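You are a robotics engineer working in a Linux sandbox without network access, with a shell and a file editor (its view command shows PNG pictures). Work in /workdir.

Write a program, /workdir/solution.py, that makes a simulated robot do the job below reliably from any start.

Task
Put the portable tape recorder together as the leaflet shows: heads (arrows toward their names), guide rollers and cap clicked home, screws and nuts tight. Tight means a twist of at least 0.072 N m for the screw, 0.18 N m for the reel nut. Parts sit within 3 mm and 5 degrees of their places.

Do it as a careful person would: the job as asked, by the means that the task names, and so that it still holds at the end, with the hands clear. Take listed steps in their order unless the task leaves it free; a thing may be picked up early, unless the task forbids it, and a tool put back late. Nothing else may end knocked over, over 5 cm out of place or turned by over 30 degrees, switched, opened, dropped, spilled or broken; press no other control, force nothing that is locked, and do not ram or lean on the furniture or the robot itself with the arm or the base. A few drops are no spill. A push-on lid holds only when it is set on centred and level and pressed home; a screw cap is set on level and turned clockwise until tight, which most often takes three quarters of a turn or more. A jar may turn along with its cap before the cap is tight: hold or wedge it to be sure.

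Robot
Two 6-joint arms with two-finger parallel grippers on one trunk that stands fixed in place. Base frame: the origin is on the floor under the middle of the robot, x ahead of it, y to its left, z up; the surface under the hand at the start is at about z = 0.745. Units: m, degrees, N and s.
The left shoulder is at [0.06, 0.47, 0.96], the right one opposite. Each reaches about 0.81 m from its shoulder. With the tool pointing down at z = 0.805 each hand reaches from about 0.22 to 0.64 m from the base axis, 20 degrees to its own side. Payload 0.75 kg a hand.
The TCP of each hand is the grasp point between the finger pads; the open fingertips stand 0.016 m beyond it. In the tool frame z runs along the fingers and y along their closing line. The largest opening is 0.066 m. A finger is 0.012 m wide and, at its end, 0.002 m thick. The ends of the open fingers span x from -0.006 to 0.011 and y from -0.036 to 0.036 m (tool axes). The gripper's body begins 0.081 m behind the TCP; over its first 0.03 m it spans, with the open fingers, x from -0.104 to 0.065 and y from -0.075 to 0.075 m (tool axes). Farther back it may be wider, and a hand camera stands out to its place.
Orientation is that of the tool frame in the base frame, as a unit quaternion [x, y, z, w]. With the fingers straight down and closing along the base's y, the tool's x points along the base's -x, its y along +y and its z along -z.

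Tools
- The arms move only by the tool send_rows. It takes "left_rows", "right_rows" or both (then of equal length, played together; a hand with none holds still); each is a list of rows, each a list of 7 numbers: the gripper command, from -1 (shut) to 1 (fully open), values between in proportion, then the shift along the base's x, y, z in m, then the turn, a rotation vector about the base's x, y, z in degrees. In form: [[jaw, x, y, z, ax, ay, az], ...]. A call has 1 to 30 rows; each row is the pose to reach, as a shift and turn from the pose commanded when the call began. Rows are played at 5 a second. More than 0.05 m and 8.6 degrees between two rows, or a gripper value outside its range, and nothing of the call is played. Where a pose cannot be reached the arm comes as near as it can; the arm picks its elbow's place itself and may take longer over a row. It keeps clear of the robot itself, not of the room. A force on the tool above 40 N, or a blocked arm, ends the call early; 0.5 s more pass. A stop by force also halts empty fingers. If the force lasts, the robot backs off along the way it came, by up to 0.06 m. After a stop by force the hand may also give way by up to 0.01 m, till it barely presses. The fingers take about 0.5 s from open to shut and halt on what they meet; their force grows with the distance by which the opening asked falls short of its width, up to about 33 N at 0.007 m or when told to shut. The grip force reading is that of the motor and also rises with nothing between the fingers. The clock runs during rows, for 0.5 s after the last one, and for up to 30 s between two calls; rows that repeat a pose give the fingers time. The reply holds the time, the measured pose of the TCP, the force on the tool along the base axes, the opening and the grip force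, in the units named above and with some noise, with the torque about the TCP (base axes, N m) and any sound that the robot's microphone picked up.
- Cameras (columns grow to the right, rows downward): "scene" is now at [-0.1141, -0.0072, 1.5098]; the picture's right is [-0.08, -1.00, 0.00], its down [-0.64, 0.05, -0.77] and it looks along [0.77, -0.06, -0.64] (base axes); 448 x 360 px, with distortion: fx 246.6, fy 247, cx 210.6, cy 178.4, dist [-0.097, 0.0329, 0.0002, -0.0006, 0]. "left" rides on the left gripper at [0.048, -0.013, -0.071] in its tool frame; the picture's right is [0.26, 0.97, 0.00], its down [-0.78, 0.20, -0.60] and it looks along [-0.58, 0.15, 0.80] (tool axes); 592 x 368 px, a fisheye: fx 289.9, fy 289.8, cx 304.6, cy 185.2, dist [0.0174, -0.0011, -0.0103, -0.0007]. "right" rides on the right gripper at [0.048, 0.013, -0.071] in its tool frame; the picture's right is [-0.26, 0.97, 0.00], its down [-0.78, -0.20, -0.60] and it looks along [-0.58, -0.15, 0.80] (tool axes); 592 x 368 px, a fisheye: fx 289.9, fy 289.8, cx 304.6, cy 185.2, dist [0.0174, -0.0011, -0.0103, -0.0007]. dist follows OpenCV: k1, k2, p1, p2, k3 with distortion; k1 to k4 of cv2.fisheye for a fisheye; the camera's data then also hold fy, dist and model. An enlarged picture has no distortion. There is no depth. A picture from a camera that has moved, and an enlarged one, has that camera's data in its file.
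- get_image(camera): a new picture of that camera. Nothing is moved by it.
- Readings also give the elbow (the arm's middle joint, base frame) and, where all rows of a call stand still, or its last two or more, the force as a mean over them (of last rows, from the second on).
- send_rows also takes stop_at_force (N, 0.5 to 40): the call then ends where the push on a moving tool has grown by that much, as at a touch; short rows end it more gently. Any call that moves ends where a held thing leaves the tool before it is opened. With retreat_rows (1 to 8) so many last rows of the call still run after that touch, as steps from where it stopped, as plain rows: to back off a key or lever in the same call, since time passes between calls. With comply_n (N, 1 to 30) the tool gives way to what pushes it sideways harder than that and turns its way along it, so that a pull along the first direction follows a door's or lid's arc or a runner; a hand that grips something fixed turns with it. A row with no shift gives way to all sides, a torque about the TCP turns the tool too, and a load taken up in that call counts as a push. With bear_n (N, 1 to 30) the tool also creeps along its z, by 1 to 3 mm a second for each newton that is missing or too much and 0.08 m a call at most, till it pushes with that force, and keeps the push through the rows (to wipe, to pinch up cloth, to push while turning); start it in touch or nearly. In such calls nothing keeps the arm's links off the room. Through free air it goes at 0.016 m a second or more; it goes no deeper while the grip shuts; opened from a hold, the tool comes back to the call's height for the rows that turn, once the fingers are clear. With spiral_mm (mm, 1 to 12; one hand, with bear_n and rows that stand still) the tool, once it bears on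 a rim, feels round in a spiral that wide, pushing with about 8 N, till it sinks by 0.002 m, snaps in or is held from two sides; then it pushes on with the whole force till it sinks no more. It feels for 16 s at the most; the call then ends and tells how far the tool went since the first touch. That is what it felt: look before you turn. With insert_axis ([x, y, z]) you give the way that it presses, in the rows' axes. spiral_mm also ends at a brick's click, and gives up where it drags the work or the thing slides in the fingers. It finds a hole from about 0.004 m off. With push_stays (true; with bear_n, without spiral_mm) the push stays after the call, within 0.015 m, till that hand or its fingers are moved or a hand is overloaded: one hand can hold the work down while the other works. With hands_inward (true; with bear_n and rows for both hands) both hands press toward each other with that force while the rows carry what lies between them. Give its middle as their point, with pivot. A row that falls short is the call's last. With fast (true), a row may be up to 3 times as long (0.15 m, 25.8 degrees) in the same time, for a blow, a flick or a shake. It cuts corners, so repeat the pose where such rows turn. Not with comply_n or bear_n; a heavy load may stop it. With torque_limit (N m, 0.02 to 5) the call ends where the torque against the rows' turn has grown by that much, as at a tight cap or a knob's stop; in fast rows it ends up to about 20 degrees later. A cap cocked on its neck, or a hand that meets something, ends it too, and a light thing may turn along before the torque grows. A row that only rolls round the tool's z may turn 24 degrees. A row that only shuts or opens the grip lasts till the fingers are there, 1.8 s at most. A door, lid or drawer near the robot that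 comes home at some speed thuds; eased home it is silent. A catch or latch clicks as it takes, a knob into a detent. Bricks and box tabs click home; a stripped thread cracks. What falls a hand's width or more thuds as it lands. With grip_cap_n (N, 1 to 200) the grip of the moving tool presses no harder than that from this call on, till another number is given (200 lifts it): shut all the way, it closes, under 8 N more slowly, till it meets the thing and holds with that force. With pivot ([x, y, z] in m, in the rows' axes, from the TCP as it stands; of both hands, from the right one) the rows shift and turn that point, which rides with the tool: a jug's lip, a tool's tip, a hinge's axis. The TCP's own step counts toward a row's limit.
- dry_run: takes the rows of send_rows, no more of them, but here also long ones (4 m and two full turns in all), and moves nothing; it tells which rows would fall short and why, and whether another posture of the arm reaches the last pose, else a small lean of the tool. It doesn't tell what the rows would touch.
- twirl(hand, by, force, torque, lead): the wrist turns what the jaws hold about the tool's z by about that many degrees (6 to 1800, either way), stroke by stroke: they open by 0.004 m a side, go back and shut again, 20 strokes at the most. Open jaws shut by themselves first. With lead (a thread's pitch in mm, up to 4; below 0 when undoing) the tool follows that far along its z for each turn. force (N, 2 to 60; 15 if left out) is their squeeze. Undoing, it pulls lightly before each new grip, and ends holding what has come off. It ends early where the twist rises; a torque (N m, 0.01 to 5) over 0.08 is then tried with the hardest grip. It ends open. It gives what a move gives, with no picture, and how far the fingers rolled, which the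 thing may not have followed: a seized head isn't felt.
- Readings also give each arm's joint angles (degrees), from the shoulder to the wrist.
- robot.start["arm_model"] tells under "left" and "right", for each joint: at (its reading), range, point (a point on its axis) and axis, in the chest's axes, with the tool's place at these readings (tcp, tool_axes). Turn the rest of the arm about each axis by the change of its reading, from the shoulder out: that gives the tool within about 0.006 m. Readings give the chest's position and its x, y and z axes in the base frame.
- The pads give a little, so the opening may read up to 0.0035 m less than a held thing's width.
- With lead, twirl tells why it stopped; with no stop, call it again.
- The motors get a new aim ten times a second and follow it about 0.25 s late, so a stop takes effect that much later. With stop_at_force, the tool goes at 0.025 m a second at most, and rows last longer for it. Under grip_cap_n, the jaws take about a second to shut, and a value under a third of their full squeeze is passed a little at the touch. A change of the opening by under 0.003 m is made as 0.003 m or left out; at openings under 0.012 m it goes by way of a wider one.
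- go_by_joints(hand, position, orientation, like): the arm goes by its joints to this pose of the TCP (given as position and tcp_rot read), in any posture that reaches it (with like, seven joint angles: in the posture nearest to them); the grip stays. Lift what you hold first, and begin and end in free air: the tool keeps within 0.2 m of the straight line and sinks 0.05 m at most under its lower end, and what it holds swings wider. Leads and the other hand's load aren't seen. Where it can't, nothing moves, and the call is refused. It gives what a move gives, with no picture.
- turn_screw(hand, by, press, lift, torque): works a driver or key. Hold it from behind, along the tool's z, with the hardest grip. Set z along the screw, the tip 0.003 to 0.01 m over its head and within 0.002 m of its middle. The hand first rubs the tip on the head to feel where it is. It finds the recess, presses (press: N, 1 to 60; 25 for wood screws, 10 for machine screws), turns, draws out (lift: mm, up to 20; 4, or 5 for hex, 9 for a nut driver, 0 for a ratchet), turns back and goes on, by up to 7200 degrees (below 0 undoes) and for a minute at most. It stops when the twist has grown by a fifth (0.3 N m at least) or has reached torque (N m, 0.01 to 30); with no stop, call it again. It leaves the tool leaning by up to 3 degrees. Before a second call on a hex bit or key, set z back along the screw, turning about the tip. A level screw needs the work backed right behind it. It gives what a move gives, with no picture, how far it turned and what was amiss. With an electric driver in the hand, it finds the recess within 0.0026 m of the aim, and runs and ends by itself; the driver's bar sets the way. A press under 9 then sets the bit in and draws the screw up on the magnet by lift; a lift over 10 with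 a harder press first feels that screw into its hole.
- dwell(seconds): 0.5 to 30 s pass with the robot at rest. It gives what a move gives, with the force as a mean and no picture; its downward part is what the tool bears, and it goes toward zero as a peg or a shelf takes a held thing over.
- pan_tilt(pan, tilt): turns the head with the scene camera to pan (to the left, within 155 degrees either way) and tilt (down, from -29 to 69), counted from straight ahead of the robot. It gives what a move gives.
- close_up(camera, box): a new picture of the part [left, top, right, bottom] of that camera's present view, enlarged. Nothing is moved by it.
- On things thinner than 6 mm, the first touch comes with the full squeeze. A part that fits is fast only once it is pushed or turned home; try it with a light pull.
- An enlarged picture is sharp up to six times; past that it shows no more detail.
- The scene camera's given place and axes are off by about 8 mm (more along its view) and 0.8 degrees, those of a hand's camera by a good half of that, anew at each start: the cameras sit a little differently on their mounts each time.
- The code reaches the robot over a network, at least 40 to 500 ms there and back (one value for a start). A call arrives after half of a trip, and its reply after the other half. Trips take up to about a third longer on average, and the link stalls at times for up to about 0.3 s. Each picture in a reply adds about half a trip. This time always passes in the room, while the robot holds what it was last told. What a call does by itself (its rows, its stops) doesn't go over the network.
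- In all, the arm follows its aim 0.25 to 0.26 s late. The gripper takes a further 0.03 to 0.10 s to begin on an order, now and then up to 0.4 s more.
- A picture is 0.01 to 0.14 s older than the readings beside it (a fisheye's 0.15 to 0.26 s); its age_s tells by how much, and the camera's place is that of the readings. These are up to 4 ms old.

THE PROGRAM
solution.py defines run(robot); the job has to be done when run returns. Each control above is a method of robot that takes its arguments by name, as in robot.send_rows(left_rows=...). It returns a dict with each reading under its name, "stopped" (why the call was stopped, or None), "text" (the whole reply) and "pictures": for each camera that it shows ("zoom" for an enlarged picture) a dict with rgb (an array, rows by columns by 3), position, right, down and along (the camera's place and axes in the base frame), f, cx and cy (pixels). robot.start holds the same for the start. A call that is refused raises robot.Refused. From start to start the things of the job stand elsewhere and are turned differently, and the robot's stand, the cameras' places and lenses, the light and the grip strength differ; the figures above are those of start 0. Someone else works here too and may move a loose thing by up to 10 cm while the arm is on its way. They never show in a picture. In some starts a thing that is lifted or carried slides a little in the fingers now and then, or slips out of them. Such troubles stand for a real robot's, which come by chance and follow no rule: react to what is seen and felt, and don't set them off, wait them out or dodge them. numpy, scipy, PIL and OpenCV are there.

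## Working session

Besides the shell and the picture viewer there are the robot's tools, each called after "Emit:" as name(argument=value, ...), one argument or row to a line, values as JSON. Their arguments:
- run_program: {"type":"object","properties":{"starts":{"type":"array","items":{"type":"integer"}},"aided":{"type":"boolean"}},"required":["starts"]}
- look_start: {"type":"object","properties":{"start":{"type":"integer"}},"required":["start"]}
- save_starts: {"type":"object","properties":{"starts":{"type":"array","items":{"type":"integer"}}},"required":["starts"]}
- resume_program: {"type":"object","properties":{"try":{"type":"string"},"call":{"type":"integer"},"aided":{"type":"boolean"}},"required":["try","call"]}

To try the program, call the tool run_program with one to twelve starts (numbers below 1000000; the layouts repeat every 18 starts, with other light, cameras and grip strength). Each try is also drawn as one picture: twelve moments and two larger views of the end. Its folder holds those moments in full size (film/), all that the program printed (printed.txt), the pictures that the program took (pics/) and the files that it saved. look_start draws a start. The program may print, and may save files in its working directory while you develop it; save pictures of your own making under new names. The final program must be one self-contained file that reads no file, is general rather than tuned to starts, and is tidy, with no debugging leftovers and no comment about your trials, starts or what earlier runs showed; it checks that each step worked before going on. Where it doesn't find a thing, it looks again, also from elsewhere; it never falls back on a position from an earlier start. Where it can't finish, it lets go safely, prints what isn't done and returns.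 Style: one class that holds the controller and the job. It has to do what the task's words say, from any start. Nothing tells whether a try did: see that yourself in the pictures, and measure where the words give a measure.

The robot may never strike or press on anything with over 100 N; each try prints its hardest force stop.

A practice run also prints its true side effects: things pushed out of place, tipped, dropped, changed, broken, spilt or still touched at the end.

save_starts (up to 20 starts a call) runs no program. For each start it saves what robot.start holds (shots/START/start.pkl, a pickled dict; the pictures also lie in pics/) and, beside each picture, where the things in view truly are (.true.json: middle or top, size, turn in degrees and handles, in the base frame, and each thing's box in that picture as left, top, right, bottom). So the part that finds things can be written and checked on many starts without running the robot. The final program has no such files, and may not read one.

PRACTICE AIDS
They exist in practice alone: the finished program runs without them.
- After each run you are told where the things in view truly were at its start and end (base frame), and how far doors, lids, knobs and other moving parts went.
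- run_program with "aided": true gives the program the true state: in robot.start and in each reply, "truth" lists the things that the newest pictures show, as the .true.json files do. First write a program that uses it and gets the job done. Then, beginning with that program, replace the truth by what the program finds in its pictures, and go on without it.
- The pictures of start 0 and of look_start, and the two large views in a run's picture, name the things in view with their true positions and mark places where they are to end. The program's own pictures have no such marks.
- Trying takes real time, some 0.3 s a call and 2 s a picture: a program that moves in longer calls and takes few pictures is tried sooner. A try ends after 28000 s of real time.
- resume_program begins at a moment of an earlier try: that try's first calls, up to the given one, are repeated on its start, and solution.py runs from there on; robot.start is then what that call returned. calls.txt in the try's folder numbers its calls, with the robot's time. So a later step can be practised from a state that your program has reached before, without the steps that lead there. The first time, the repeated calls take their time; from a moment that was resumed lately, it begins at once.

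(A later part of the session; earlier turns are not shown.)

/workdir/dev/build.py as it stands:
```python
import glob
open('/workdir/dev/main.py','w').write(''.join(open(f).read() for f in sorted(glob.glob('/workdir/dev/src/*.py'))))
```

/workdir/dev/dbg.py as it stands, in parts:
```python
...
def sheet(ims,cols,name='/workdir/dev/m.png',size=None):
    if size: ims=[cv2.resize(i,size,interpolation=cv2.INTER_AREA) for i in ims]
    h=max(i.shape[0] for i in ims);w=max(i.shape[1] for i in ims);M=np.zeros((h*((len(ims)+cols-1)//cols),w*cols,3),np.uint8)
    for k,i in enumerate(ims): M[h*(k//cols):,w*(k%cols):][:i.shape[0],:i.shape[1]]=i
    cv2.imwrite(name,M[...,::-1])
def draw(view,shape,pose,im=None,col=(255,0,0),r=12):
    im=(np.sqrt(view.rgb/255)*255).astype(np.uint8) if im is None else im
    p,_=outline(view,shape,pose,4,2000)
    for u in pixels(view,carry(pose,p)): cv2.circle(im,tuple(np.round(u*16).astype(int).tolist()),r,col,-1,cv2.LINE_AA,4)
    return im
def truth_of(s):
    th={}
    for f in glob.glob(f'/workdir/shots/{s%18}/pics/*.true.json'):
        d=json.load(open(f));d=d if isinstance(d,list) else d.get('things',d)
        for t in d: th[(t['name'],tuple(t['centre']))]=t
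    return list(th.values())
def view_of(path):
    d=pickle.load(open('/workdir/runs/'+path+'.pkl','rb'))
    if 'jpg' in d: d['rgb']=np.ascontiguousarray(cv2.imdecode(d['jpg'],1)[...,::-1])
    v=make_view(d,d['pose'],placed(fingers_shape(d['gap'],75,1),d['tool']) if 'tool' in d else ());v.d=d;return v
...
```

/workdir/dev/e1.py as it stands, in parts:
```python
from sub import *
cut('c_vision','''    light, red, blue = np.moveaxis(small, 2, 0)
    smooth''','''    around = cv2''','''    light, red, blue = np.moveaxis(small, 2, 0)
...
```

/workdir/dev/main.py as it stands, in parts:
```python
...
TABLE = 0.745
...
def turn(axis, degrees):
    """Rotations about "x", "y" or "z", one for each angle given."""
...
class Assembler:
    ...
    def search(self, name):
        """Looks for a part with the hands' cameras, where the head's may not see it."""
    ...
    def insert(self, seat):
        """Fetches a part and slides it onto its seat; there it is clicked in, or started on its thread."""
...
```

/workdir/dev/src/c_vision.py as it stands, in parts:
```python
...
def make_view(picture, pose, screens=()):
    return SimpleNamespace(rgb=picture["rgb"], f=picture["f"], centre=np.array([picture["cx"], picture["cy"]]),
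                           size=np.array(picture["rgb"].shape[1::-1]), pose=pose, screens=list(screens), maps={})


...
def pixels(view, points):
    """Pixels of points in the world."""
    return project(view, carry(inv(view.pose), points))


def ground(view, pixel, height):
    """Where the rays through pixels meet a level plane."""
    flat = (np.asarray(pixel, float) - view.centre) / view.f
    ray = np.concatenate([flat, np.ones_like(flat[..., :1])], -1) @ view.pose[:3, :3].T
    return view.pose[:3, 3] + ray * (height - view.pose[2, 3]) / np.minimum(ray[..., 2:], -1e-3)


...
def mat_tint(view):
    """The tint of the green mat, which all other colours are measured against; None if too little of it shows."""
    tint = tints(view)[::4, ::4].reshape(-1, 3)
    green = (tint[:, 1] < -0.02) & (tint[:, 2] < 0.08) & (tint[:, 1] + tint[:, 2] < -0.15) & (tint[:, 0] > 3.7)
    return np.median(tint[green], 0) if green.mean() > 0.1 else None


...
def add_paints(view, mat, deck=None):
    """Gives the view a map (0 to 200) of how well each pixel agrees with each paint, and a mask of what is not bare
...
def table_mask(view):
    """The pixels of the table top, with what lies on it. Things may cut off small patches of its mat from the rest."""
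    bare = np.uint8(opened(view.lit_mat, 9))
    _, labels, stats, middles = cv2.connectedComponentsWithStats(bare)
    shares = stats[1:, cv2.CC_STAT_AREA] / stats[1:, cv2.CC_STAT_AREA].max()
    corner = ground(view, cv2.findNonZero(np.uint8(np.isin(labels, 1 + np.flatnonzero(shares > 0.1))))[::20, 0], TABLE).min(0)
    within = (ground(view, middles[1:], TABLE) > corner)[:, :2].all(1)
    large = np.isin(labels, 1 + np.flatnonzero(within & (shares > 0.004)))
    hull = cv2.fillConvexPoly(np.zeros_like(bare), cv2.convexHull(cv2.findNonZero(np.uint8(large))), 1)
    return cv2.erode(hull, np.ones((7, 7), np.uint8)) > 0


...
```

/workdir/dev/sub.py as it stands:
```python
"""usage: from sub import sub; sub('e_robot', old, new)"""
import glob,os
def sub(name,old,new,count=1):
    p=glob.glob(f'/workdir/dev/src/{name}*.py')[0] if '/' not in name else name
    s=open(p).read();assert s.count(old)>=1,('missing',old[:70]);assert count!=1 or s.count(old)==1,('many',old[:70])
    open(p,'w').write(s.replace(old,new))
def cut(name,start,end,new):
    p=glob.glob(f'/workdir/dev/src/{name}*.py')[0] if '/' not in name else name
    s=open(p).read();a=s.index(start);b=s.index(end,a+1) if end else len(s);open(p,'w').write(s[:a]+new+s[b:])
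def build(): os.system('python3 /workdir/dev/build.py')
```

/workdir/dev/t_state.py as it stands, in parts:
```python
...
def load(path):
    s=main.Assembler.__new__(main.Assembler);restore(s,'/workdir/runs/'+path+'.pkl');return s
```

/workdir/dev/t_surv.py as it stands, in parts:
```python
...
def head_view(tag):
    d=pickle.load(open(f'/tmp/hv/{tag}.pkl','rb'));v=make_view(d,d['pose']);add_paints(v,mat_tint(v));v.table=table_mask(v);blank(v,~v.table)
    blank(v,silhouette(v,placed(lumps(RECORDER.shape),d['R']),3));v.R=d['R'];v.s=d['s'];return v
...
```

```bash
cd /workdir/dev; (timeout 550 python3 t_surv.py 0 2 > /tmp/s0.txt 2>&1 &) ; timeout 550 python3 t_surv.py 1 2 > /tmp/s1.txt 2>&1; sleep 15; sort /tmp/s0.txt /tmp/s1.txt
```

```text
a00 19 22s
a01 19 19s erase head:1.14/7
a02 19 26s
a03 19 25s
a04 19 22s
a05 19 27s erase head:1.00/1
a06 19 27s screwdriver:1.05/0
a07 19 28s
a08 19 35s
a09 19 31s
b00 19 28s
b02 19 27s
b03 19 29s
b05 19 33s erase head:1.01/3
b14 19 25s erase head:1.00/2
b19 19 22s erase head:1.10/2
b24 18 22s
b29 18 23s erase head:1.11/1
b43 19 25s
b48 19 25s
b62 19 28s erase head:1.09/2
b67 19 18s COVER REVERSED
c144 19 21s
c145 19 23s reel table:1.46/7 capstan sleeve:1.29/9 guide roller:1.35/8 pinch roller:1.31/8 erase head:1.11/2
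c147 19 26s head cover:1.28/9 empty reel:1.37/10 reel table:1.47/11 reel table:1.31/8 capstan sleeve:1.32/10 guide roller:1.34/8 guide roller:1.29/11 pinch roller:1.37/10 erase head:1.36/7 record head:1.28/10 screw:1.26/9 playback head:1.15/8
c148 19 24s empty reel:1.38/8 empty reel:1.37/9 reel table:1.44/8 reel table:1.43/9 guide roller:1.39/7 playback head:1.33/7 guide roller:1.22/9
c149 19 29s erase head:0.96/3
c150 18 24s
c153 19 23s
c154 18 37s capstan sleeve:1.04/4 erase head:0.99/4
c156 19 26s COVER REVERSED empty reel:1.37/9 empty reel:1.36/8 guide roller:1.22/7 erase head:1.09/5
c158 19 25s record head:1.19/7 screw:1.14/13 erase head:1.02/3
c159 19 22s empty reel:1.41/7 empty reel:1.41/7
c160 19 23s COVER REVERSED
```

```bash
cd /workdir/dev; cat > t_rect.py <<'E'
from dbg import *
ims=[]
for f in sorted(glob.glob('/tmp/hv/[abc]*.pkl')):
    d=pickle.load(open(f,'rb'));v=make_view(d,d['pose']);add_paints(v,mat_tint(v));T=table_mask(v)
    c=cv2.findContours(np.uint8(T),0,2)[0][0][:,0]
    g=ground(v,c,TABLE)[:,:2]
    ang=np.arange(-12,12.1,.25)
    ax=turn('z',ang)[:,:2,:2]
    low=((g-(0.5,0))@ax).min(1)
    i=low[:,0].argmax(); j=(((g-(0.55,-0.3))@ax).min(1))[:,1].argmax()
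    k=low.sum(1).argmax()
    print(f[8:-4],'front %.2f right %.2f both %.2f'%(ang[i],ang[j],ang[k]),'corner',(ax[i]@low[i]+(0.5,0)).round(3), 'R',d['R'][:2,3].round(3),'rel',((ax[i]@low[i]+(0.5,0)-d['R'][:2,3])@ax[i]).round(3))
E
python3 t_rect.py
```

```text
a00 front 0.25 right 0.50 both 0.50 corner [ 0.28 -0.48] R [ 0.59 -0.11] rel [-0.31 -0.36]
a01 front -0.25 right 0.00 both -0.25 corner [ 0.23 -0.37] R [0.55 0.01] rel [-0.32 -0.38]
a02 front 0.00 right 0.00 both 0.00 corner [ 0.23 -0.42] R [ 0.52 -0.05] rel [-0.29 -0.38]
a03 front 0.25 right 0.25 both 0.25 corner [ 0.23 -0.43] R [ 0.55 -0.06] rel [-0.32 -0.36]
a04 front -0.25 right 0.25 both -0.25 corner [ 0.33 -0.47] R [ 0.64 -0.07] rel [-0.31 -0.41]
a05 front 0.00 right 0.25 both 0.25 corner [ 0.23 -0.33] R [0.52 0.05] rel [-0.29 -0.38]
a06 front 0.00 right -0.25 both -0.25 corner [ 0.28 -0.43] R [ 0.59 -0.04] rel [-0.32 -0.39]
a07 front 0.00 right 0.00 both 0.00 corner [ 0.23 -0.43] R [ 0.52 -0.05] rel [-0.29 -0.38]
a08 front -0.25 right -0.25 both -0.25 corner [ 0.23 -0.37] R [0.54 0.02] rel [-0.31 -0.4 ]
a09 front -0.50 right -0.50 both -0.50 corner [ 0.23 -0.42] R [ 0.57 -0.05] rel [-0.34 -0.37]
b00 front 0.50 right 0.50 both 0.50 corner [ 0.28 -0.48] R [ 0.59 -0.11] rel [-0.31 -0.36]
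b02 front 0.00 right 0.25 both 0.00 corner [ 0.23 -0.42] R [ 0.52 -0.05] rel [-0.29 -0.38]
b03 front 0.25 right 0.50 both 0.25 corner [ 0.23 -0.43] R [ 0.55 -0.06] rel [-0.32 -0.36]
b05 front 0.00 right 0.25 both 0.00 corner [ 0.23 -0.33] R [0.52 0.05] rel [-0.29 -0.38]
b14 front 0.50 right 0.50 both 0.50 corner [ 0.28 -0.33] R [0.58 0.07] rel [-0.31 -0.4 ]
b19 front -0.25 right -0.25 both -0.25 corner [ 0.23 -0.37] R [0.55 0.01] rel [-0.32 -0.38]
b24 front 0.00 right 0.00 both 0.00 corner [ 0.28 -0.43] R [ 0.59 -0.04] rel [-0.32 -0.39]
b29 front 0.00 right 0.25 both 0.00 corner [ 0.23 -0.38] R [ 0.51 -0.  ] rel [-0.28 -0.37]
b43 front 0.00 right 0.25 both 0.00 corner [ 0.23 -0.43] R [ 0.52 -0.05] rel [-0.29 -0.38]
b48 front 0.25 right 0.50 both 0.25 corner [ 0.28 -0.43] R [ 0.58 -0.03] rel [-0.3 -0.4]
b62 front -0.25 right 0.00 both -0.25 corner [ 0.23 -0.38] R [0.54 0.02] rel [-0.31 -0.4 ]
b67 front -0.25 right -0.25 both -0.25 corner [ 0.22 -0.38] R [0.53 0.02] rel [-0.31 -0.39]
c144 front 0.00 right 0.75 both 0.25 corner [ 0.28 -0.47] R [ 0.59 -0.11] rel [-0.31 -0.36]
c145 front 0.75 right 0.75 both 0.75 corner [ 0.24 -0.38] R [0.56 0.01] rel [-0.32 -0.38]
c147 front 0.25 right 0.25 both 0.25 corner [ 0.24 -0.43] R [ 0.56 -0.06] rel [-0.32 -0.36]
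c148 front -0.50 right -0.25 both -0.50 corner [ 0.33 -0.48] R [ 0.64 -0.07] rel [-0.31 -0.41]
c149 front 0.25 right 0.25 both 0.25 corner [ 0.23 -0.33] R [0.52 0.05] rel [-0.29 -0.38]
c150 front 0.00 right 0.00 both 0.00 corner [ 0.28 -0.42] R [ 0.6  -0.04] rel [-0.32 -0.39]
c153 front 0.25 right 0.25 both 0.25 corner [ 0.23 -0.43] R [ 0.57 -0.05] rel [-0.34 -0.37]
c154 front 0.00 right -2.25 both -0.25 corner [ 0.33 -0.27] R [0.67 0.1 ] rel [-0.34 -0.37]
c156 front 0.50 right 0.75 both 0.50 corner [ 0.28 -0.42] R [ 0.58 -0.02] rel [-0.3 -0.4]
c158 front 0.00 right 0.00 both 0.00 corner [ 0.28 -0.33] R [0.59 0.07] rel [-0.3 -0.4]
c159 front 0.75 right 1.00 both 0.75 corner [ 0.24 -0.32] R [0.54 0.07] rel [-0.3 -0.4]
c160 front 0.00 right 0.25 both 0.00 corner [ 0.23 -0.42] R [ 0.52 -0.07] rel [-0.28 -0.36]
```

```bash
cd /workdir/dev; python3 - <<'E'
from dbg import *
r=pickle.load(open('/tmp/hv/r_c154.pkl','rb'))['found']
for n,p,m in r: print(n,p[:3,3].round(3),round(m,2))
for t in truth_of(154): print(t['name'],np.round(t['centre'],3))
E
cat dbg.py
```

```text
block [0.39 0.23 0.74] 1.55
empty reel [ 0.6  -0.15  0.75] 1.35
reel table [0.43 0.45 0.74] 1.46
reel table [ 0.4  -0.17  0.74] 1.37
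empty reel [0.66 0.34 0.74] 1.18
screwdriver [0.39 0.   0.76] 1.16
head cover [0.49 0.08 0.74] 1.15
guide roller [0.45 0.36 0.74] 1.3
pinch roller [ 0.46 -0.04  0.74] 1.28
roller cap [0.64 0.47 0.74] 1.33
screw [0.38 0.4  0.75] 1.33
screw [0.5  0.35 0.75] 1.33
playback head [0.34 0.36 0.75] 1.26
guide roller [ 0.48 -0.21  0.74] 1.25
reel nut [0.48 0.19 0.74] 1.22
record head [0.45 0.28 0.75] 1.16
capstan sleeve [ 0.66 -0.24  0.74] 1.04
erase head [0.35 0.03 0.75] 0.99
portable tape recorder [0.67 0.1  0.8 ]
head cover [0.49 0.09 0.76]
reel table [0.43 0.45 0.75]
empty reel [0.67 0.35 0.75]
reel table [ 0.41 -0.17  0.75]
empty reel [ 0.6  -0.15  0.75]
capstan sleeve [ 0.67 -0.24  0.76]
pinch roller [ 0.47 -0.04  0.75]
erase head [0.34 0.04 0.75]
record head [0.45 0.29 0.75]
playback head [0.35 0.36 0.75]
screw [0.39 0.4  0.75]
screw [0.5  0.35 0.75]
guide roller [0.45 0.36 0.75]
guide roller [ 0.48 -0.21  0.75]
roller cap [0.64 0.47 0.75]
import sys,pickle,time,glob,json; sys.path.insert(0,'/workdir/dev')
from main import *
import main
np.set_printoptions(precision=2,suppress=True,linewidth=200)
def sheet(ims,cols,name='/workdir/dev/m.png',size=None):
    if size: ims=[cv2.resize(i,size,interpolation=cv2.INTER_AREA) for i in ims]
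    h=max(i.shape[0] for i in ims);w=max(i.shape[1] for i in ims);M=np.zeros((h*((len(ims)+cols-1)//cols),w*cols,3),np.uint8)
    for k,i in enumerate(ims): M[h*(k//cols):,w*(k%cols):][:i.shape[0],:i.shape[1]]=i
    cv2.imwrite(name,M[...,::-1])
def draw(view,shape,pose,im=None,col=(255,0,0),r=12):
    im=(np.sqrt(view.rgb/255)*255).astype(np.uint8) if im is None else im
    p,_=outline(view,shape,pose,4,2000)
    for u in pixels(view,carry(pose,p)): cv2.circle(im,tuple(np.round(u*16).astype(int).tolist()),r,col,-1,cv2.LINE_AA,4)
    return im
def truth_of(s):
    th={}
    for f in glob.glob(f'/workdir/shots/{s%18}/pics/*.true.json'):
        d=json.load(open(f));d=d if isinstance(d,list) else d.get('things',d)
        for t in d: th[(t['name'],tuple(t['centre']))]=t
    return list(th.values())
def view_of(path):
    d=pickle.load(open('/workdir/runs/'+path+'.pkl','rb'))
    if 'jpg' in d: d['rgb']=np.ascontiguousarray(cv2.imdecode(d['jpg'],1)[...,::-1])
    v=make_view(d,d['pose'],placed(fingers_shape(d['gap'],75,1),d['tool']) if 'tool' in d else ());v.d=d;return v
def mmdeg(s): return (np.array(s)*[1e3,1e3,1e3,57.3,57.3,57.3]).round(1)
```

```bash
cd /workdir/dev; python3 - <<'E'
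from sub import *
sub('c_vision','''    large = np.isin(labels, 1 + np.flatnonzero(within & (shares > 0.004)))
    hull = cv2.fillConvexPoly(np.zeros_like(bare), cv2.convexHull(cv2.findNonZero(np.uint8(large))), 1)
''','''    large = cv2.findNonZero(np.uint8(np.isin(labels, 1 + np.flatnonzero(within & (shares > 0.004)))))[:, 0]
    spots = np.int32(np.vstack([large, pixels(view, corner + (6 * MM, 0, 0))]))
    hull = cv2.fillConvexPoly(np.zeros_like(bare), cv2.convexHull(spots), 1)
''')
build()
E
timeout 300 python3 t_surv.py 0 1 c154; python3 - <<'E'
import sys; sys.path.insert(0,'/workdir/dev')
from t_surv import *
v=head_view('c154')
r=pickle.load(open('/tmp/hv/r_c154.pkl','rb'))['found']
im=(np.sqrt(v.rgb/255)*255).astype(np.uint8)
cv2.drawContours(im,cv2.findContours(np.uint8(v.table),0,1)[0],-1,(255,0,0),1)
for n,p,m in r: draw(v,THINGS[n].shape,p,im,(0,0,255)); print(n,p[:3,3].round(3),round(m,2))
b=(slice(60,520),slice(1050,1450))
sheet([im[b],np.dstack([v.stuff*255]*3).astype(np.uint8)[b],np.dstack([v.paints['red']]*3)[b]],3,size=(600,690))
E
```

```text
c154 19 36s capstan sleeve:1.04/4 erase head:0.99/4
block [0.39 0.23 0.74] 1.55
empty reel [ 0.6  -0.15  0.75] 1.35
reel table [0.43 0.45 0.74] 1.46
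reel table [ 0.4  -0.17  0.74] 1.37
empty reel [0.66 0.34 0.74] 1.18
screwdriver [0.39 0.   0.76] 1.16
head cover [0.49 0.08 0.74] 1.15
guide roller [0.45 0.36 0.74] 1.3
pinch roller [ 0.46 -0.04  0.74] 1.28
reel nut [ 0.47 -0.26  0.74] 1.28
roller cap [0.64 0.47 0.74] 1.33
screw [0.38 0.4  0.75] 1.33
screw [0.5  0.35 0.75] 1.33
playback head [0.34 0.36 0.75] 1.26
guide roller [ 0.48 -0.21  0.74] 1.25
reel nut [0.48 0.19 0.74] 1.22
record head [0.45 0.28 0.75] 1.16
capstan sleeve [ 0.66 -0.24  0.74] 1.04
erase head [0.35 0.03 0.75] 0.99
```

```bash
cd /workdir/dev; ls ../runs/029_start154 | head -20; grep -v '##' ../runs/029_start154/log.txt | head -40 | cut -c1-200; cat harness.py
```

```text
calls.pkl
calls.txt
film
film.png
log.txt
pics
printed.txt
solution.py
state0037.pkl
state0182.pkl
state0191.pkl
state0200.pkl
state0209.pkl
v001.pkl
v001_floor.png
v001_head.jpg
v002.pkl
v002_left.jpg
v003.pkl
v003_left.jpg
     2   grip 66 -> 66.1 0.1
     5   grip 66 -> 66.1 0.1
    14 overview [1916  691] -> v001
    14   spot 0.1 [654.3 113.3 820.6] -93.83
    46 look left -> v002
    46   fingers True 0.87 171 [ 0.7 -4.1  2.1 -0.3 -0.4  0.6]
    46   rec True 0.89 428 [17.7  7.4 -2.2  3.   3.2 -5.5]
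    55 look left -> v003
    55   fingers True 0.86 171 [-0.1 -0.1 -0.  -0.2 -0.  -0.1]
    55   rec True 0.79 403 [-1.1  2.3  4.5  0.8  0.1 -0.2]
    63 look left -> v004
    63   fingers False 0.53 0.54 0.53 171 [ 0.  -0.   0.1  0.  -0.1  0. ]
    63   rec True 0.82 443 [-0.2  1.5  1.3  0.3 -0.1  0.1]
    81 look right -> v005
    81   fingers True 0.89 155 [-5.1 -3.4  7.2  0.2 -0.   0.2]
    81   rec True 0.75 484 [-18.5   3.1  11.5  -0.2   3.7  -0.6]
    90 look right -> v006
    90   fingers True 0.81 156 [ 0.1 -0.2 -0.5  0.  -0.1 -0.3]
    90   rec True 0.69 367 [-1.7 -3.5 -1.6 -0.8 -0.2  0.5]
    99 look right -> v007
    99   fingers False 0.62 0.62 0.62 156 [-0.   0.1  0.1 -0.   0.   0.1]
    99   rec True 0.71 411 [-0.6 -0.3 -2.   0.  -0.2  0. ]
    99   things 0.74 block:1.55 emeel:1.38 reble:1.47 reble:1.37 hever:1.19 scver:1.17 emeel:1.15 guler:1.32 piler:1.28 rocap:1.33 screw:1.33 screw:1.30 plead:1.27 guler:1.25 renut:1.23 reead:1.17 ere
    99 SURVEY 17 rec [666.4  97.4 814.3] -94.6 err [ 0.7 -0.1  0.  -2.2  0.9 -4.5] [-0.1 -0.   0.1 -0.2  1.9 -3.3] [16.6  6.2 -0.2  0.   0.  -0.8] cpu 52.08 MB 291
    99 ===== erase head 0 insert
    99 state at call 37
    99 BERTH [537.7  78.6 814.3] -90.0
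    99 TAKE pinch roller right lean 15 cost 0.06 rise 0.0 last True end [ 450. -120.  745.] 75 0 tilts 15 15 cpu 54.32
   139 look right -> v008
   139   rest pinch roller True 0.77 0.82 moved [-0.8  1.2 -0.8] at [463.5 -37.  751.9] tilt 0.08
   143   settle 2 calls, miss [-0.2  0.3  0.1] of 1.5 Fz 1.4
   144 look right -> v009
   150   settle 4 calls, miss [-0.4  0.  -1.1] of 0.6 Fz 1.9
   155   settle 4 calls, miss [-0.1 -0.3 -1.1] of 0.6 Fz 1.1
   155   second 0.84 [ 0.5 -0.3 -0.6  0.   0.4  0.1]
   156   grip 0 -> 26.4 33.7
   162 look right -> v010
   162   held 0.81 grip at [ 1.3 -0.2 12.2] slid [-0.46 -0.16  0.31] [-0.7  0.2  0.2] gap 26.4
   165   settle 1 calls, miss [ 0.4 -0.1  1. ] of 2 Fz 2.0
   168   grip 37 -> 37.4 0.1
"""dev only: logging wrappers round the program"""
import os,traceback,builtins,resource
from dbg import *
START=int(os.getcwd().split('start')[-1]) if 'start' in os.getcwd() else -1
F=open('log.txt','w') if START>=0 else sys.stdout
CALLS=[];N=[0];A=[None];FITS=[];VIEW=[None];LIMIT=dict(time=9e9,mishaps=99);MIS=[];TRUTH=[[]]
class Enough(Exception): pass
def say(*a):
    t=A[0].reply.get('time_s',0) if A[0] else 0
    print('%6.0f'%t,*[round(float(x),2) if isinstance(x,(float,np.floating)) else x.round(1) if isinstance(x,np.ndarray) and abs(x).max()>1 else x for x in a],file=F,flush=True)
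def mmdeg(s): return (np.array(s)*[1e3,1e3,1e3,57.3,57.3,57.3]).round(1)
def save(im,tag):
    N[0]+=1;n=f'v{N[0]:03d}_{tag}.jpg'.replace(' ','_');cv2.imwrite(n,im[...,::-1],[1,85]);return n
def wrap(name,before=None,after=None,cls=None):
    cls=cls or main.Assembler;f=getattr(cls,name)
    def g(*a,**k):
        c=before(*a,**k) if before else None
        r=f(*a,**k)
        if after: after(c,r,*a,**k)
        return r
    setattr(cls,name,g)
def flush():
    v=VIEW[0]
    if v is not None: save(v.im,getattr(v,'hand','head'));VIEW[0]=None
def keep(v,s,**k):
    pickle.dump(dict(jpg=cv2.imencode('.jpg',v.rgb[...,::-1],[1,98,cv2.IMWRITE_JPEG_SAMPLING_FACTOR,cv2.IMWRITE_JPEG_SAMPLING_FACTOR_444])[1],f=v.f,cx=v.centre[0],cy=v.centre[1],pose=v.pose,mats=s.mats,truth=TRUTH[0],things=[(t.name,t.pose,t.seat and SEATS_ID[id(t.seat)]+1,t is s.held,t.done) for t in s.things],**k),open('v%03d.pkl'%(N[0]+1),'wb'))
SEATS_ID={id(x):i for i,x in enumerate(SEATS)}
def _look(c,v,s,*a,**k):
    flush();v.im=(np.sqrt(v.rgb/255)*255).astype(np.uint8);VIEW[0]=v;say('look',v.hand,'-> v%03d'%(N[0]+1));del FITS[:]
    keep(v,s,tool=s.tool(v.hand),gap=s.gap(v.hand),rec=s.recorder())
def _over(c,v,s):
    flush();v.im=(np.sqrt(v.rgb/255)*255).astype(np.uint8);say('overview',v.size,'-> v%03d'%(N[0]+1));keep(v,s,err=s.head_error);N[0]+=1;v.n=N[0]
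def _spot(c,r,s,v): say('  spot',FITS[-1][0].score,r[:3,3]*1e3,yaw_of(r));draw(v,RECORDER.shape,r,v.im)
def _list(c,r,s,v,first):
    for t in s.things:
        draw(v,t.kind.shape,s.pose_of(t),v.im,(0,255,0) if t.seat else (255,0,0));cv2.putText(v.im,t.name[:6],tuple(np.int32(pixels(v,s.pose_of(t)[:3,3])+(15,-15)).tolist()),0,.6,(255,255,0),2)
    cv2.imwrite('v%03d_head.jpg'%v.n,v.im[...,::-1]);cv2.imwrite('v%03d_floor.png'%v.n,np.uint8(np.dstack([(s.reliefs()[0]-TABLE).clip(0,.08)*3000,(s.floor>TABLE+MM)*128,s.bare*90]))[::-2,::-2])
    say('SURVEY',len(s.things),'rec',s.recorder()[:3,3]*1e3,yaw_of(s.recorder()),'err',np.degrees(s.errors[0:6]),np.degrees(s.errors[12:18]),mmdeg(s.errors[30:]),'cpu',time.process_time(),'MB',resource.getrusage(0).ru_maxrss//1000)
def _things(c,r,v,wanted,height,*a): say('  things',height,' '.join(f'{n[:2]+n[-3:]}:{f.merit:.2f}' for n,f in r))
_fit=main.fit
def fit_(view,shape,guess,cov,keep=4):
    t=time.process_time();r=_fit(view,shape,guess,cov,keep);FITS.append((r,mmdeg(apart(guess,r.pose)),time.process_time()-t));return r
main.fit=fit_
def _n(*a,**k): return len(FITS)
def _obs(c,r,s,view,shape,predict,least):
    f,d,t=max(FITS[c:],key=lambda f:f[0].score);say('  rec' if len(shape)>5 else '  fingers',r,' '.join('%.2f'%f[0].score for f in FITS[c:]),f.points,d)
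    draw(view,shape,view.pose@predict(s.errors),VIEW[0].im,(255,0,0) if r else (255,0,255),9)
_sr=main.Assembler.sight_resting
def sight_resting(s,view,thing):
    c,n=thing.pose.copy(),len(FITS)
    try: r=_sr(s,view,thing);return r
    except Mishap: r='NO';raise
    finally:
        fs=[f[0] for f in FITS[n:] if hasattr(f[0],'colour')];f=min(fs,key=lambda f:np.linalg.norm(f.pose[:3,3]-thing.pose[:3,3])) if r!='NO' else max(fs,key=lambda f:f.colour+.8*f.score)
        say('  rest',thing.name,r,f.colour,f.score,'moved',(carry(f.pose,thing.kind.middle)-carry(c,thing.kind.middle))*1e3,'at',carry(f.pose,thing.kind.middle)*1e3,'tilt',tilt_of(f.pose));draw(view,thing.kind.shape,f.pose,view.im,(0,255,0),9)
def _held0(s,view,*a): return s.held.pose.copy(),len(FITS)
def _held(c,r,s,view,*a):
    h=s.held;g=h.kind.holds[0][:3,3];c,n=c
    say('  held',' '.join('%.2f'%f[0].score for f in FITS[n:]),'grip at',carry(h.pose,g)*1e3,'slid',(carry(h.pose,g)-carry(c,g))*1e3,np.degrees(rotvec(h.pose[:3,:3]@c[:3,:3].T)).round(1),'gap',s.gap(view.hand));draw(view,h.kind.shape,s.tool(view.hand)@h.pose,view.im,(0,255,0),9)
def _send0(s,hand,*a,**k):
    if s.reply['time_s']>LIMIT['time']: raise Enough
    return s.arms[hand].aim.copy(),s.joints(hand)
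def _send(c,r,s,hand,aims,*a,**k):
    CALLS.append(dict(hand=hand,aim0=c[0],q0=c[1],aim=aims[-1] if len(aims) else c[0],n=len(aims),q=s.joints(hand),lead=s.arms[hand].rising.copy(),F=s.reply[hand+'_ft_force'],M=s.reply[hand+'_moment'],t=s.reply['time_s'],w=s.gap(hand),stopped=r,caller=[sys._getframe(i).f_code.co_name for i in range(2,7)]))
    if r: say('  !!',r[:130],CALLS[-1]['caller'])
def _settle0(s,*a,**k): return len(CALLS)
def _settle(c,r,s,hand,goal,within,*a,**k): say('  settle',len(CALLS)-c,'calls, miss',s.tip_miss(hand,goal).round(1),'of',within,'Fz',s.reply[hand+'_ft_force'][2])
def _take0(s,thing,leg): say('TAKE',thing.name,leg.hand,'lean',leg.lean,'cost',leg.cost,'rise',leg.rise,'last',leg.last,'end',leg.end[:3,3]*1e3,round(yaw_of(leg.end)),round(tilt_of(leg.end)),'tilts',round(180-tilt_of(leg.start@leg.hold@leaning(0,leg.lean))),round(180-tilt_of(leg.end@leg.hold@leaning(0,leg.lean))),'cpu',time.process_time())
def _grip0(s,hand,gap):
    if gap==0 and VIEW[0] is not None and len(FITS)==1 and not hasattr(FITS[0][0],'colour') and s.leg: say('  second',FITS[0][0].score,FITS[0][1]);draw(VIEW[0],THINGS[s.leg.name].shape,FITS[0][0].pose,VIEW[0].im,(0,255,0),9)
def _grip(c,r,s,hand,gap,**k): say('  grip',gap,'->',s.gap(hand),s.reply[hand+'_gripper_force'])
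CUR=[None]
def off(s,hand):
    P=inv(s.recorder())@s.tool(hand)@(s.held.pose if s.held else TIP);return (P[:3,3]-CUR[0].pose[:3,3])*1e3,round(float(tilt_of(P)),1)
def _follow(c,r,s,hand,tools,gap=None,pushes=0,fast=False):
    who=sys._getframe(2).f_code.co_name
    if who in('slide','press','press_in','swing','set_home'): say('   ',who,len(tools),'push',round(float(np.max(pushes))),*off(s,hand),'F',np.round(s.reply[hand+'_ft_force']))
    if who=='tighten':
        t=s.tool(hand);say('    wind %.3f %.3f'%(s.twist_on(hand,CUR[0]),np.dot(s.reply[hand+'_moment'],-t[:3,2])),'lag',np.degrees(s.arms[hand].aim-s.joints(hand)).round(2),'gap',s.gap(hand),'h',s.height_of(s.thing_on(CUR[0])),'F',np.round(s.reply[hand+'_ft_force']))
def _creep0(s,hand,goal,*a): return len(CALLS),s.tip_miss(hand,goal).round(1)
def _creep(c,r,s,hand,goal,*a):
    if sys._getframe(2).f_code.co_name!='settle': say('    creep',r,len(CALLS)-c[0],*c[1],'|',*off(s,hand),'F',np.round(s.reply[hand+'_ft_force']))
def _measure(c,r,s,view,t):
    f=min(FITS[c:],key=lambda f:np.linalg.norm(f[0].pose-s.pose_of(t)))[0] if r else max(FITS[c:],key=lambda f:f[0].score)[0];rec=[x for x in TRUTH[0] if 'tape' in x['name']]
    near=[x for x in TRUTH[0] if x['name']==t.name and np.linalg.norm(np.array(x['centre'])-(s.recorder()@t.seat.pose)[:3,3])<.05]
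    say('  MEASURE',t.name,r,f.score,((t.pose-t.seat.pose)[:3,3]*1e3).round(1),'yaw',yaw_of(t.pose),'tilt',tilt_of(t.pose),'truth',[(round((x['centre'][2]-TABLE-DECK-t.seat.pose[2,3]-t.kind.middle[2])*1e3,1),float(wrapped(x['yaw']-rec[0]['yaw'])) if rec else None,x.get('tilt')) for x in near])
    draw(view,t.kind.shape,f.pose,view.im,(0,255,0) if r else (255,0,255),9)
def _adv0(s,seat): CUR[0]=seat;say('=====',seat.name,SEATS_ID[id(seat)],'finish' if s.thing_on(seat) else 'insert');dump(s)
def _stroke(c,r,s,t,pose,pen): say('STROKE',r.hand,r.by,'cost',r.cost,'tilt',180-tilt_of(pose@r.grasp))
def tell(*a):
    say('MISHAP' if sys.exc_info()[0] else 'PRINT',*a);builtins.print(*a)
    if sys.exc_info()[0]:
        say('   in',[f.name for f in traceback.extract_tb(sys.exc_info()[2]) if f.name!='g'] if sys.exc_info()[0] is Mishap else traceback.format_exc());MIS.append(a[0].split(':')[0])
        if MIS.count(MIS[-1])>=LIMIT['mishaps']: raise Enough
def _side(c,r,view,pose): say('  SIDE',r,'was',round(yaw_of(pose)),'truth',[x['yaw'] for x in TRUTH[0] if x['name']=='head cover'])
def _play0(s,paths,*a): return {h:s.tool(h) for h in paths}
def _play(c,r,s,paths,*a):
    if len(paths)>1: say('TOW',r,*[x for h in paths for x in(h,((s.tool(h)-c[h])[:3,3]*1e3).round(1),'of',((paths[h][-1]-paths[h][0])[:3,3]*1e3).round(),np.round(s.reply[h+'_ft_force']),s.gap(h))])
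def _berth(c,r,s): say('BERTH',*((None,) if r is None else (r[:3,3]*1e3,yaw_of(r))))
def install():
    wrap('play',_play0,_play);wrap('berth',None,_berth)
    wrap('closed_side',None,_side,main)
    main.Assembler.sight_resting=sight_resting;main.print=tell;wrap('find_things',None,_things,main)
    for n,b,a in (('look',None,_look),('overview',None,_over),('spot_recorder',None,_spot),('list_things',None,_list),('observe',_n,_obs),('sight_held',_held0,_held),('send',_send0,_send),('settle',_settle0,_settle),('take',_take0,None),('grip',_grip0,_grip),('follow',None,_follow),('creep',_creep0,_creep),('measure',_n,_measure),('advance',_adv0,None),('plan_stroke',None,_stroke)): wrap(n,b,a)
class Counting:
    def __init__(s,robot): s.r=robot;s.n=0;s.start=robot.start;s.Refused=getattr(robot,'Refused',KeyError)
    def __getattr__(s,name):
        f=getattr(s.r,name)
        def g(**k):
            try: r=f(**k)
            except s.Refused as e: say('  REFUSED',name,str(e)[:200]);raise
            s.n+=1
            if r.get('truth') and r.get('pictures'): TRUTH[0]=r['truth']
            if name in('send_rows','go_by_joints'):
                extra=[l[:170] for l in r.get('text','').split('\n') if l and not l.startswith(('time_s','left_','right_','chest','head pan','left joints allow','right joints allow','stopped in','stops so far','truth'))]
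                if extra: say('  ##',s.n,extra)
            return r
        return g
def dump(s):
    d={k:v for k,v in s.__dict__.items() if k not in('robot','floor','bare','reply','things','held','offered')};d['bare']=cv2.imencode('.png',np.uint8(s.bare))[1];d['floor']=cv2.imencode('.png',np.uint8(((s.floor-TABLE)*1e3).round().clip(0,255)))[1]
    d['things']=[dict(t.__dict__,kind=None,seat=t.seat and SEATS_ID[id(t.seat)]+1) for t in s.things]
    pickle.dump(d,open('state%04d.pkl'%s.robot.n,'wb'));say('state at call',s.robot.n)
def restore(s,path):
    d=pickle.load(open(path,'rb'));s.__dict__.update(d);s.bare=cv2.imdecode(d['bare'],0)>0;s.floor=np.float32(cv2.imdecode(d['floor'],0)*MM+TABLE);s.held=s.offered=None
    if hasattr(s,'robot'): s.robot.n=int(path[-8:-4])
    s.things=[SimpleNamespace(**dict(t,kind=THINGS[t['name']],seat=t['seat'] and SEATS[t['seat']-1])) for t in d['things']]
def guarded(job):
    def run(robot):
        install();robot=Counting(robot);s=A[0]=main.Assembler(robot)
        try: job(s)
        except Enough: say('ENOUGH')
        except Exception: say('CRASH',traceback.format_exc())
        flush();pickle.dump(CALLS,open('calls.pkl','wb'));say('END',sum(t.done for t in s.things),'done; mishaps',len(MIS),'cpu',time.process_time(),'MB',resource.getrusage(0).ru_maxrss//1000)
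    return run
def only(indices): main.LEAFLET=[x for x in ([s for s in step if SEATS_ID[id(s)] in indices] for step in LEAFLET) if x]
```

```bash
cd /workdir/dev; cat > t_shade2.py <<'E'
from dbg import *
import re
_d=main.deep_shadows;D=[0]
def ds(t): D[0]=_d(t);return D[0]
main.deep_shadows=ds
ims=[];n=0
for run in sorted(glob.glob('/workdir/runs/029_start*')):
    L=open(run+'/log.txt').read().split('\n')
    for a,b in zip(L,L[1:]):
        m=re.search(r'look (\w+) -> (v\d+)',a)
        if m and '  rest ' in b:
            v=view_of(run.split('/')[-1]+'/'+m[2]);mat=mat_tint(v);add_paints(v,v.d['mats'][m[1]] if mat is None else mat);n+=1
            k=(D[0][...,0]<-.4)
            if k.any():
                print(run[-3:],m[2],k.sum(),b[:70]);im=(np.sqrt(v.rgb/255)*255).astype(np.uint8);cv2.drawContours(im,cv2.findContours(np.uint8(k),0,1)[0],-1,(0,0,255),3);cv2.putText(im,run[-3:]+m[2],(5,40),0,1.2,(255,255,0),3);ims.append(im)
print(n,len(ims))
if ims: sheet(ims[:24],6,size=(320,320))
E
timeout 550 python3 t_shade2.py | tail -40
```

```text
144 v051 3745    618   rest screw False 0.75 0.41 moved [ 0.78  0.07 -0.44] at [418.
144 v094 3500   1431   rest guide roller True 0.81 0.89 moved [ 0.7 -0.2  1.2] at [ 
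144 v100 7571   1489   rest reel table True 0.79 0.95 moved [0.8 1.6 1.8] at [ 495.4
144 v108 20272   1598   rest reel table True 0.8 0.96 moved [ 0.6 -3.5 -0.6] at [426.
144 v113 14259   1676   rest empty reel True 0.65 0.88 moved [3.8 0.1 1. ] at [ 632.4
144 v126 5536   1848   rest reel nut True 0.59 0.69 moved [ 2.1 -1.2  0.6] at [ 450.
144 v136 17591   1984   rest reel nut True 0.84 0.74 moved [ 0.8 -3.  -1.4] at [410.8
147 v075 8240   1258   rest roller cap True 0.54 0.98 moved [1.9 1.  0.1] at [410.6 
147 v092 26649   1490   rest guide roller True 0.77 0.71 moved [-0.74  0.94  0.66] at
147 v113 3727   1771   rest empty reel True 0.66 0.83 moved [ 0.42 -0.53 -0.55] at [
147 v123 13218   1912   rest reel nut True 0.73 0.68 moved [-0.7  2.3 -1.5] at [ 369.
148 v011 9553    150   rest erase head True 0.75 0.72 moved [ 0.7  -0.85 -0.13] at [
148 v014 11936    200   rest head cover True 0.65 0.95 moved [ 0.5  2.1 -1.5] at [ 45
148 v017 8842    256   rest head cover True 0.7 0.9 moved [ 0.6  0.6 -1.2] at [ 448.
148 v045 9282    720   rest record head True 0.68 0.76 moved [-2.3 -0.1 -0.5] at [ 3
148 v064 21423    975   rest playback head True 0.84 0.9 moved [-2.2  3.8 -0.7] at [3
148 v071 13115   1060   rest head cover True 0.72 0.77 moved [-0.14 -0.7   0.8 ] at [
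148 v072 17924   1072   rest head cover True 0.84 0.85 moved [ 1.6  0.6 -1.7] at [ 46
149 v012 6361    183   rest erase head True 0.8 0.84 moved [ 0.5  -0.22  0.68] at [ 
149 v019 20284    268   rest record head True 0.8 0.58 moved [-0.81  0.95 -0.13] at [
149 v092 8497   1404   rest guide roller True 0.57 0.85 moved [-2.   1.   0.7] at [ 
149 v103 13637   1524   rest reel table True 0.63 0.95 moved [-1.3 -0.6  0.7] at [ 35
150 v108 8757   1684   rest reel table True 0.63 0.95 moved [ 1.3 -2.3  0. ] at [ 40
150 v123 3950   1866   rest reel nut True 0.79 0.71 moved [ 0.7 -3.   0.9] at [507.6
153 v031 11615    370   rest playback head True 0.84 0.76 moved [-1.3  3.7  1.1] at [
153 v044 6125    503   rest screw True 0.81 0.57 moved [ 0.3  2.8 -0.2] at [336.6 23
153 v069 14487   1128   rest capstan sleeve True 0.74 0.75 moved [-1.6  0.2 -0.7] at 
153 v074 3710   1178   rest pinch roller True 0.8 0.82 moved [-1.6  0.1 -0.7] at [ 4
153 v091 15723   1373   rest guide roller True 0.84 0.77 moved [-1.9  1.3  0.6] at [ 
153 v117 16743   1676   rest reel nut True 0.81 0.7 moved [ 1.1  1.1 -0.6] at [476.4 
154 v008 5509    139   rest pinch roller True 0.77 0.82 moved [-0.8  1.2 -0.8] at [4
154 v014 12420    228   rest head cover True 0.64 0.96 moved [ 1.8  1.  -1.4] at [491
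156 v046 14551    533   rest screw True 0.81 0.6 moved [ 1.3 -1.1  0.2] at [379.3 -49
159 v008 23090    108   rest erase head True 0.8 0.54 moved [ 0.3 -0.2  1.2] at [367.
159 v024 9251    322   rest record head True 0.7 0.8 moved [0.15 0.91 0.23] at [362.
159 v107 8167   1456   rest reel table True 0.69 0.96 moved [0.7 0.1 1.1] at [ 414.3
159 v117 25947   1577   rest empty reel True 0.66 0.9 moved [3.2 0.7 0.1] at [ 611.2 
216 37
```

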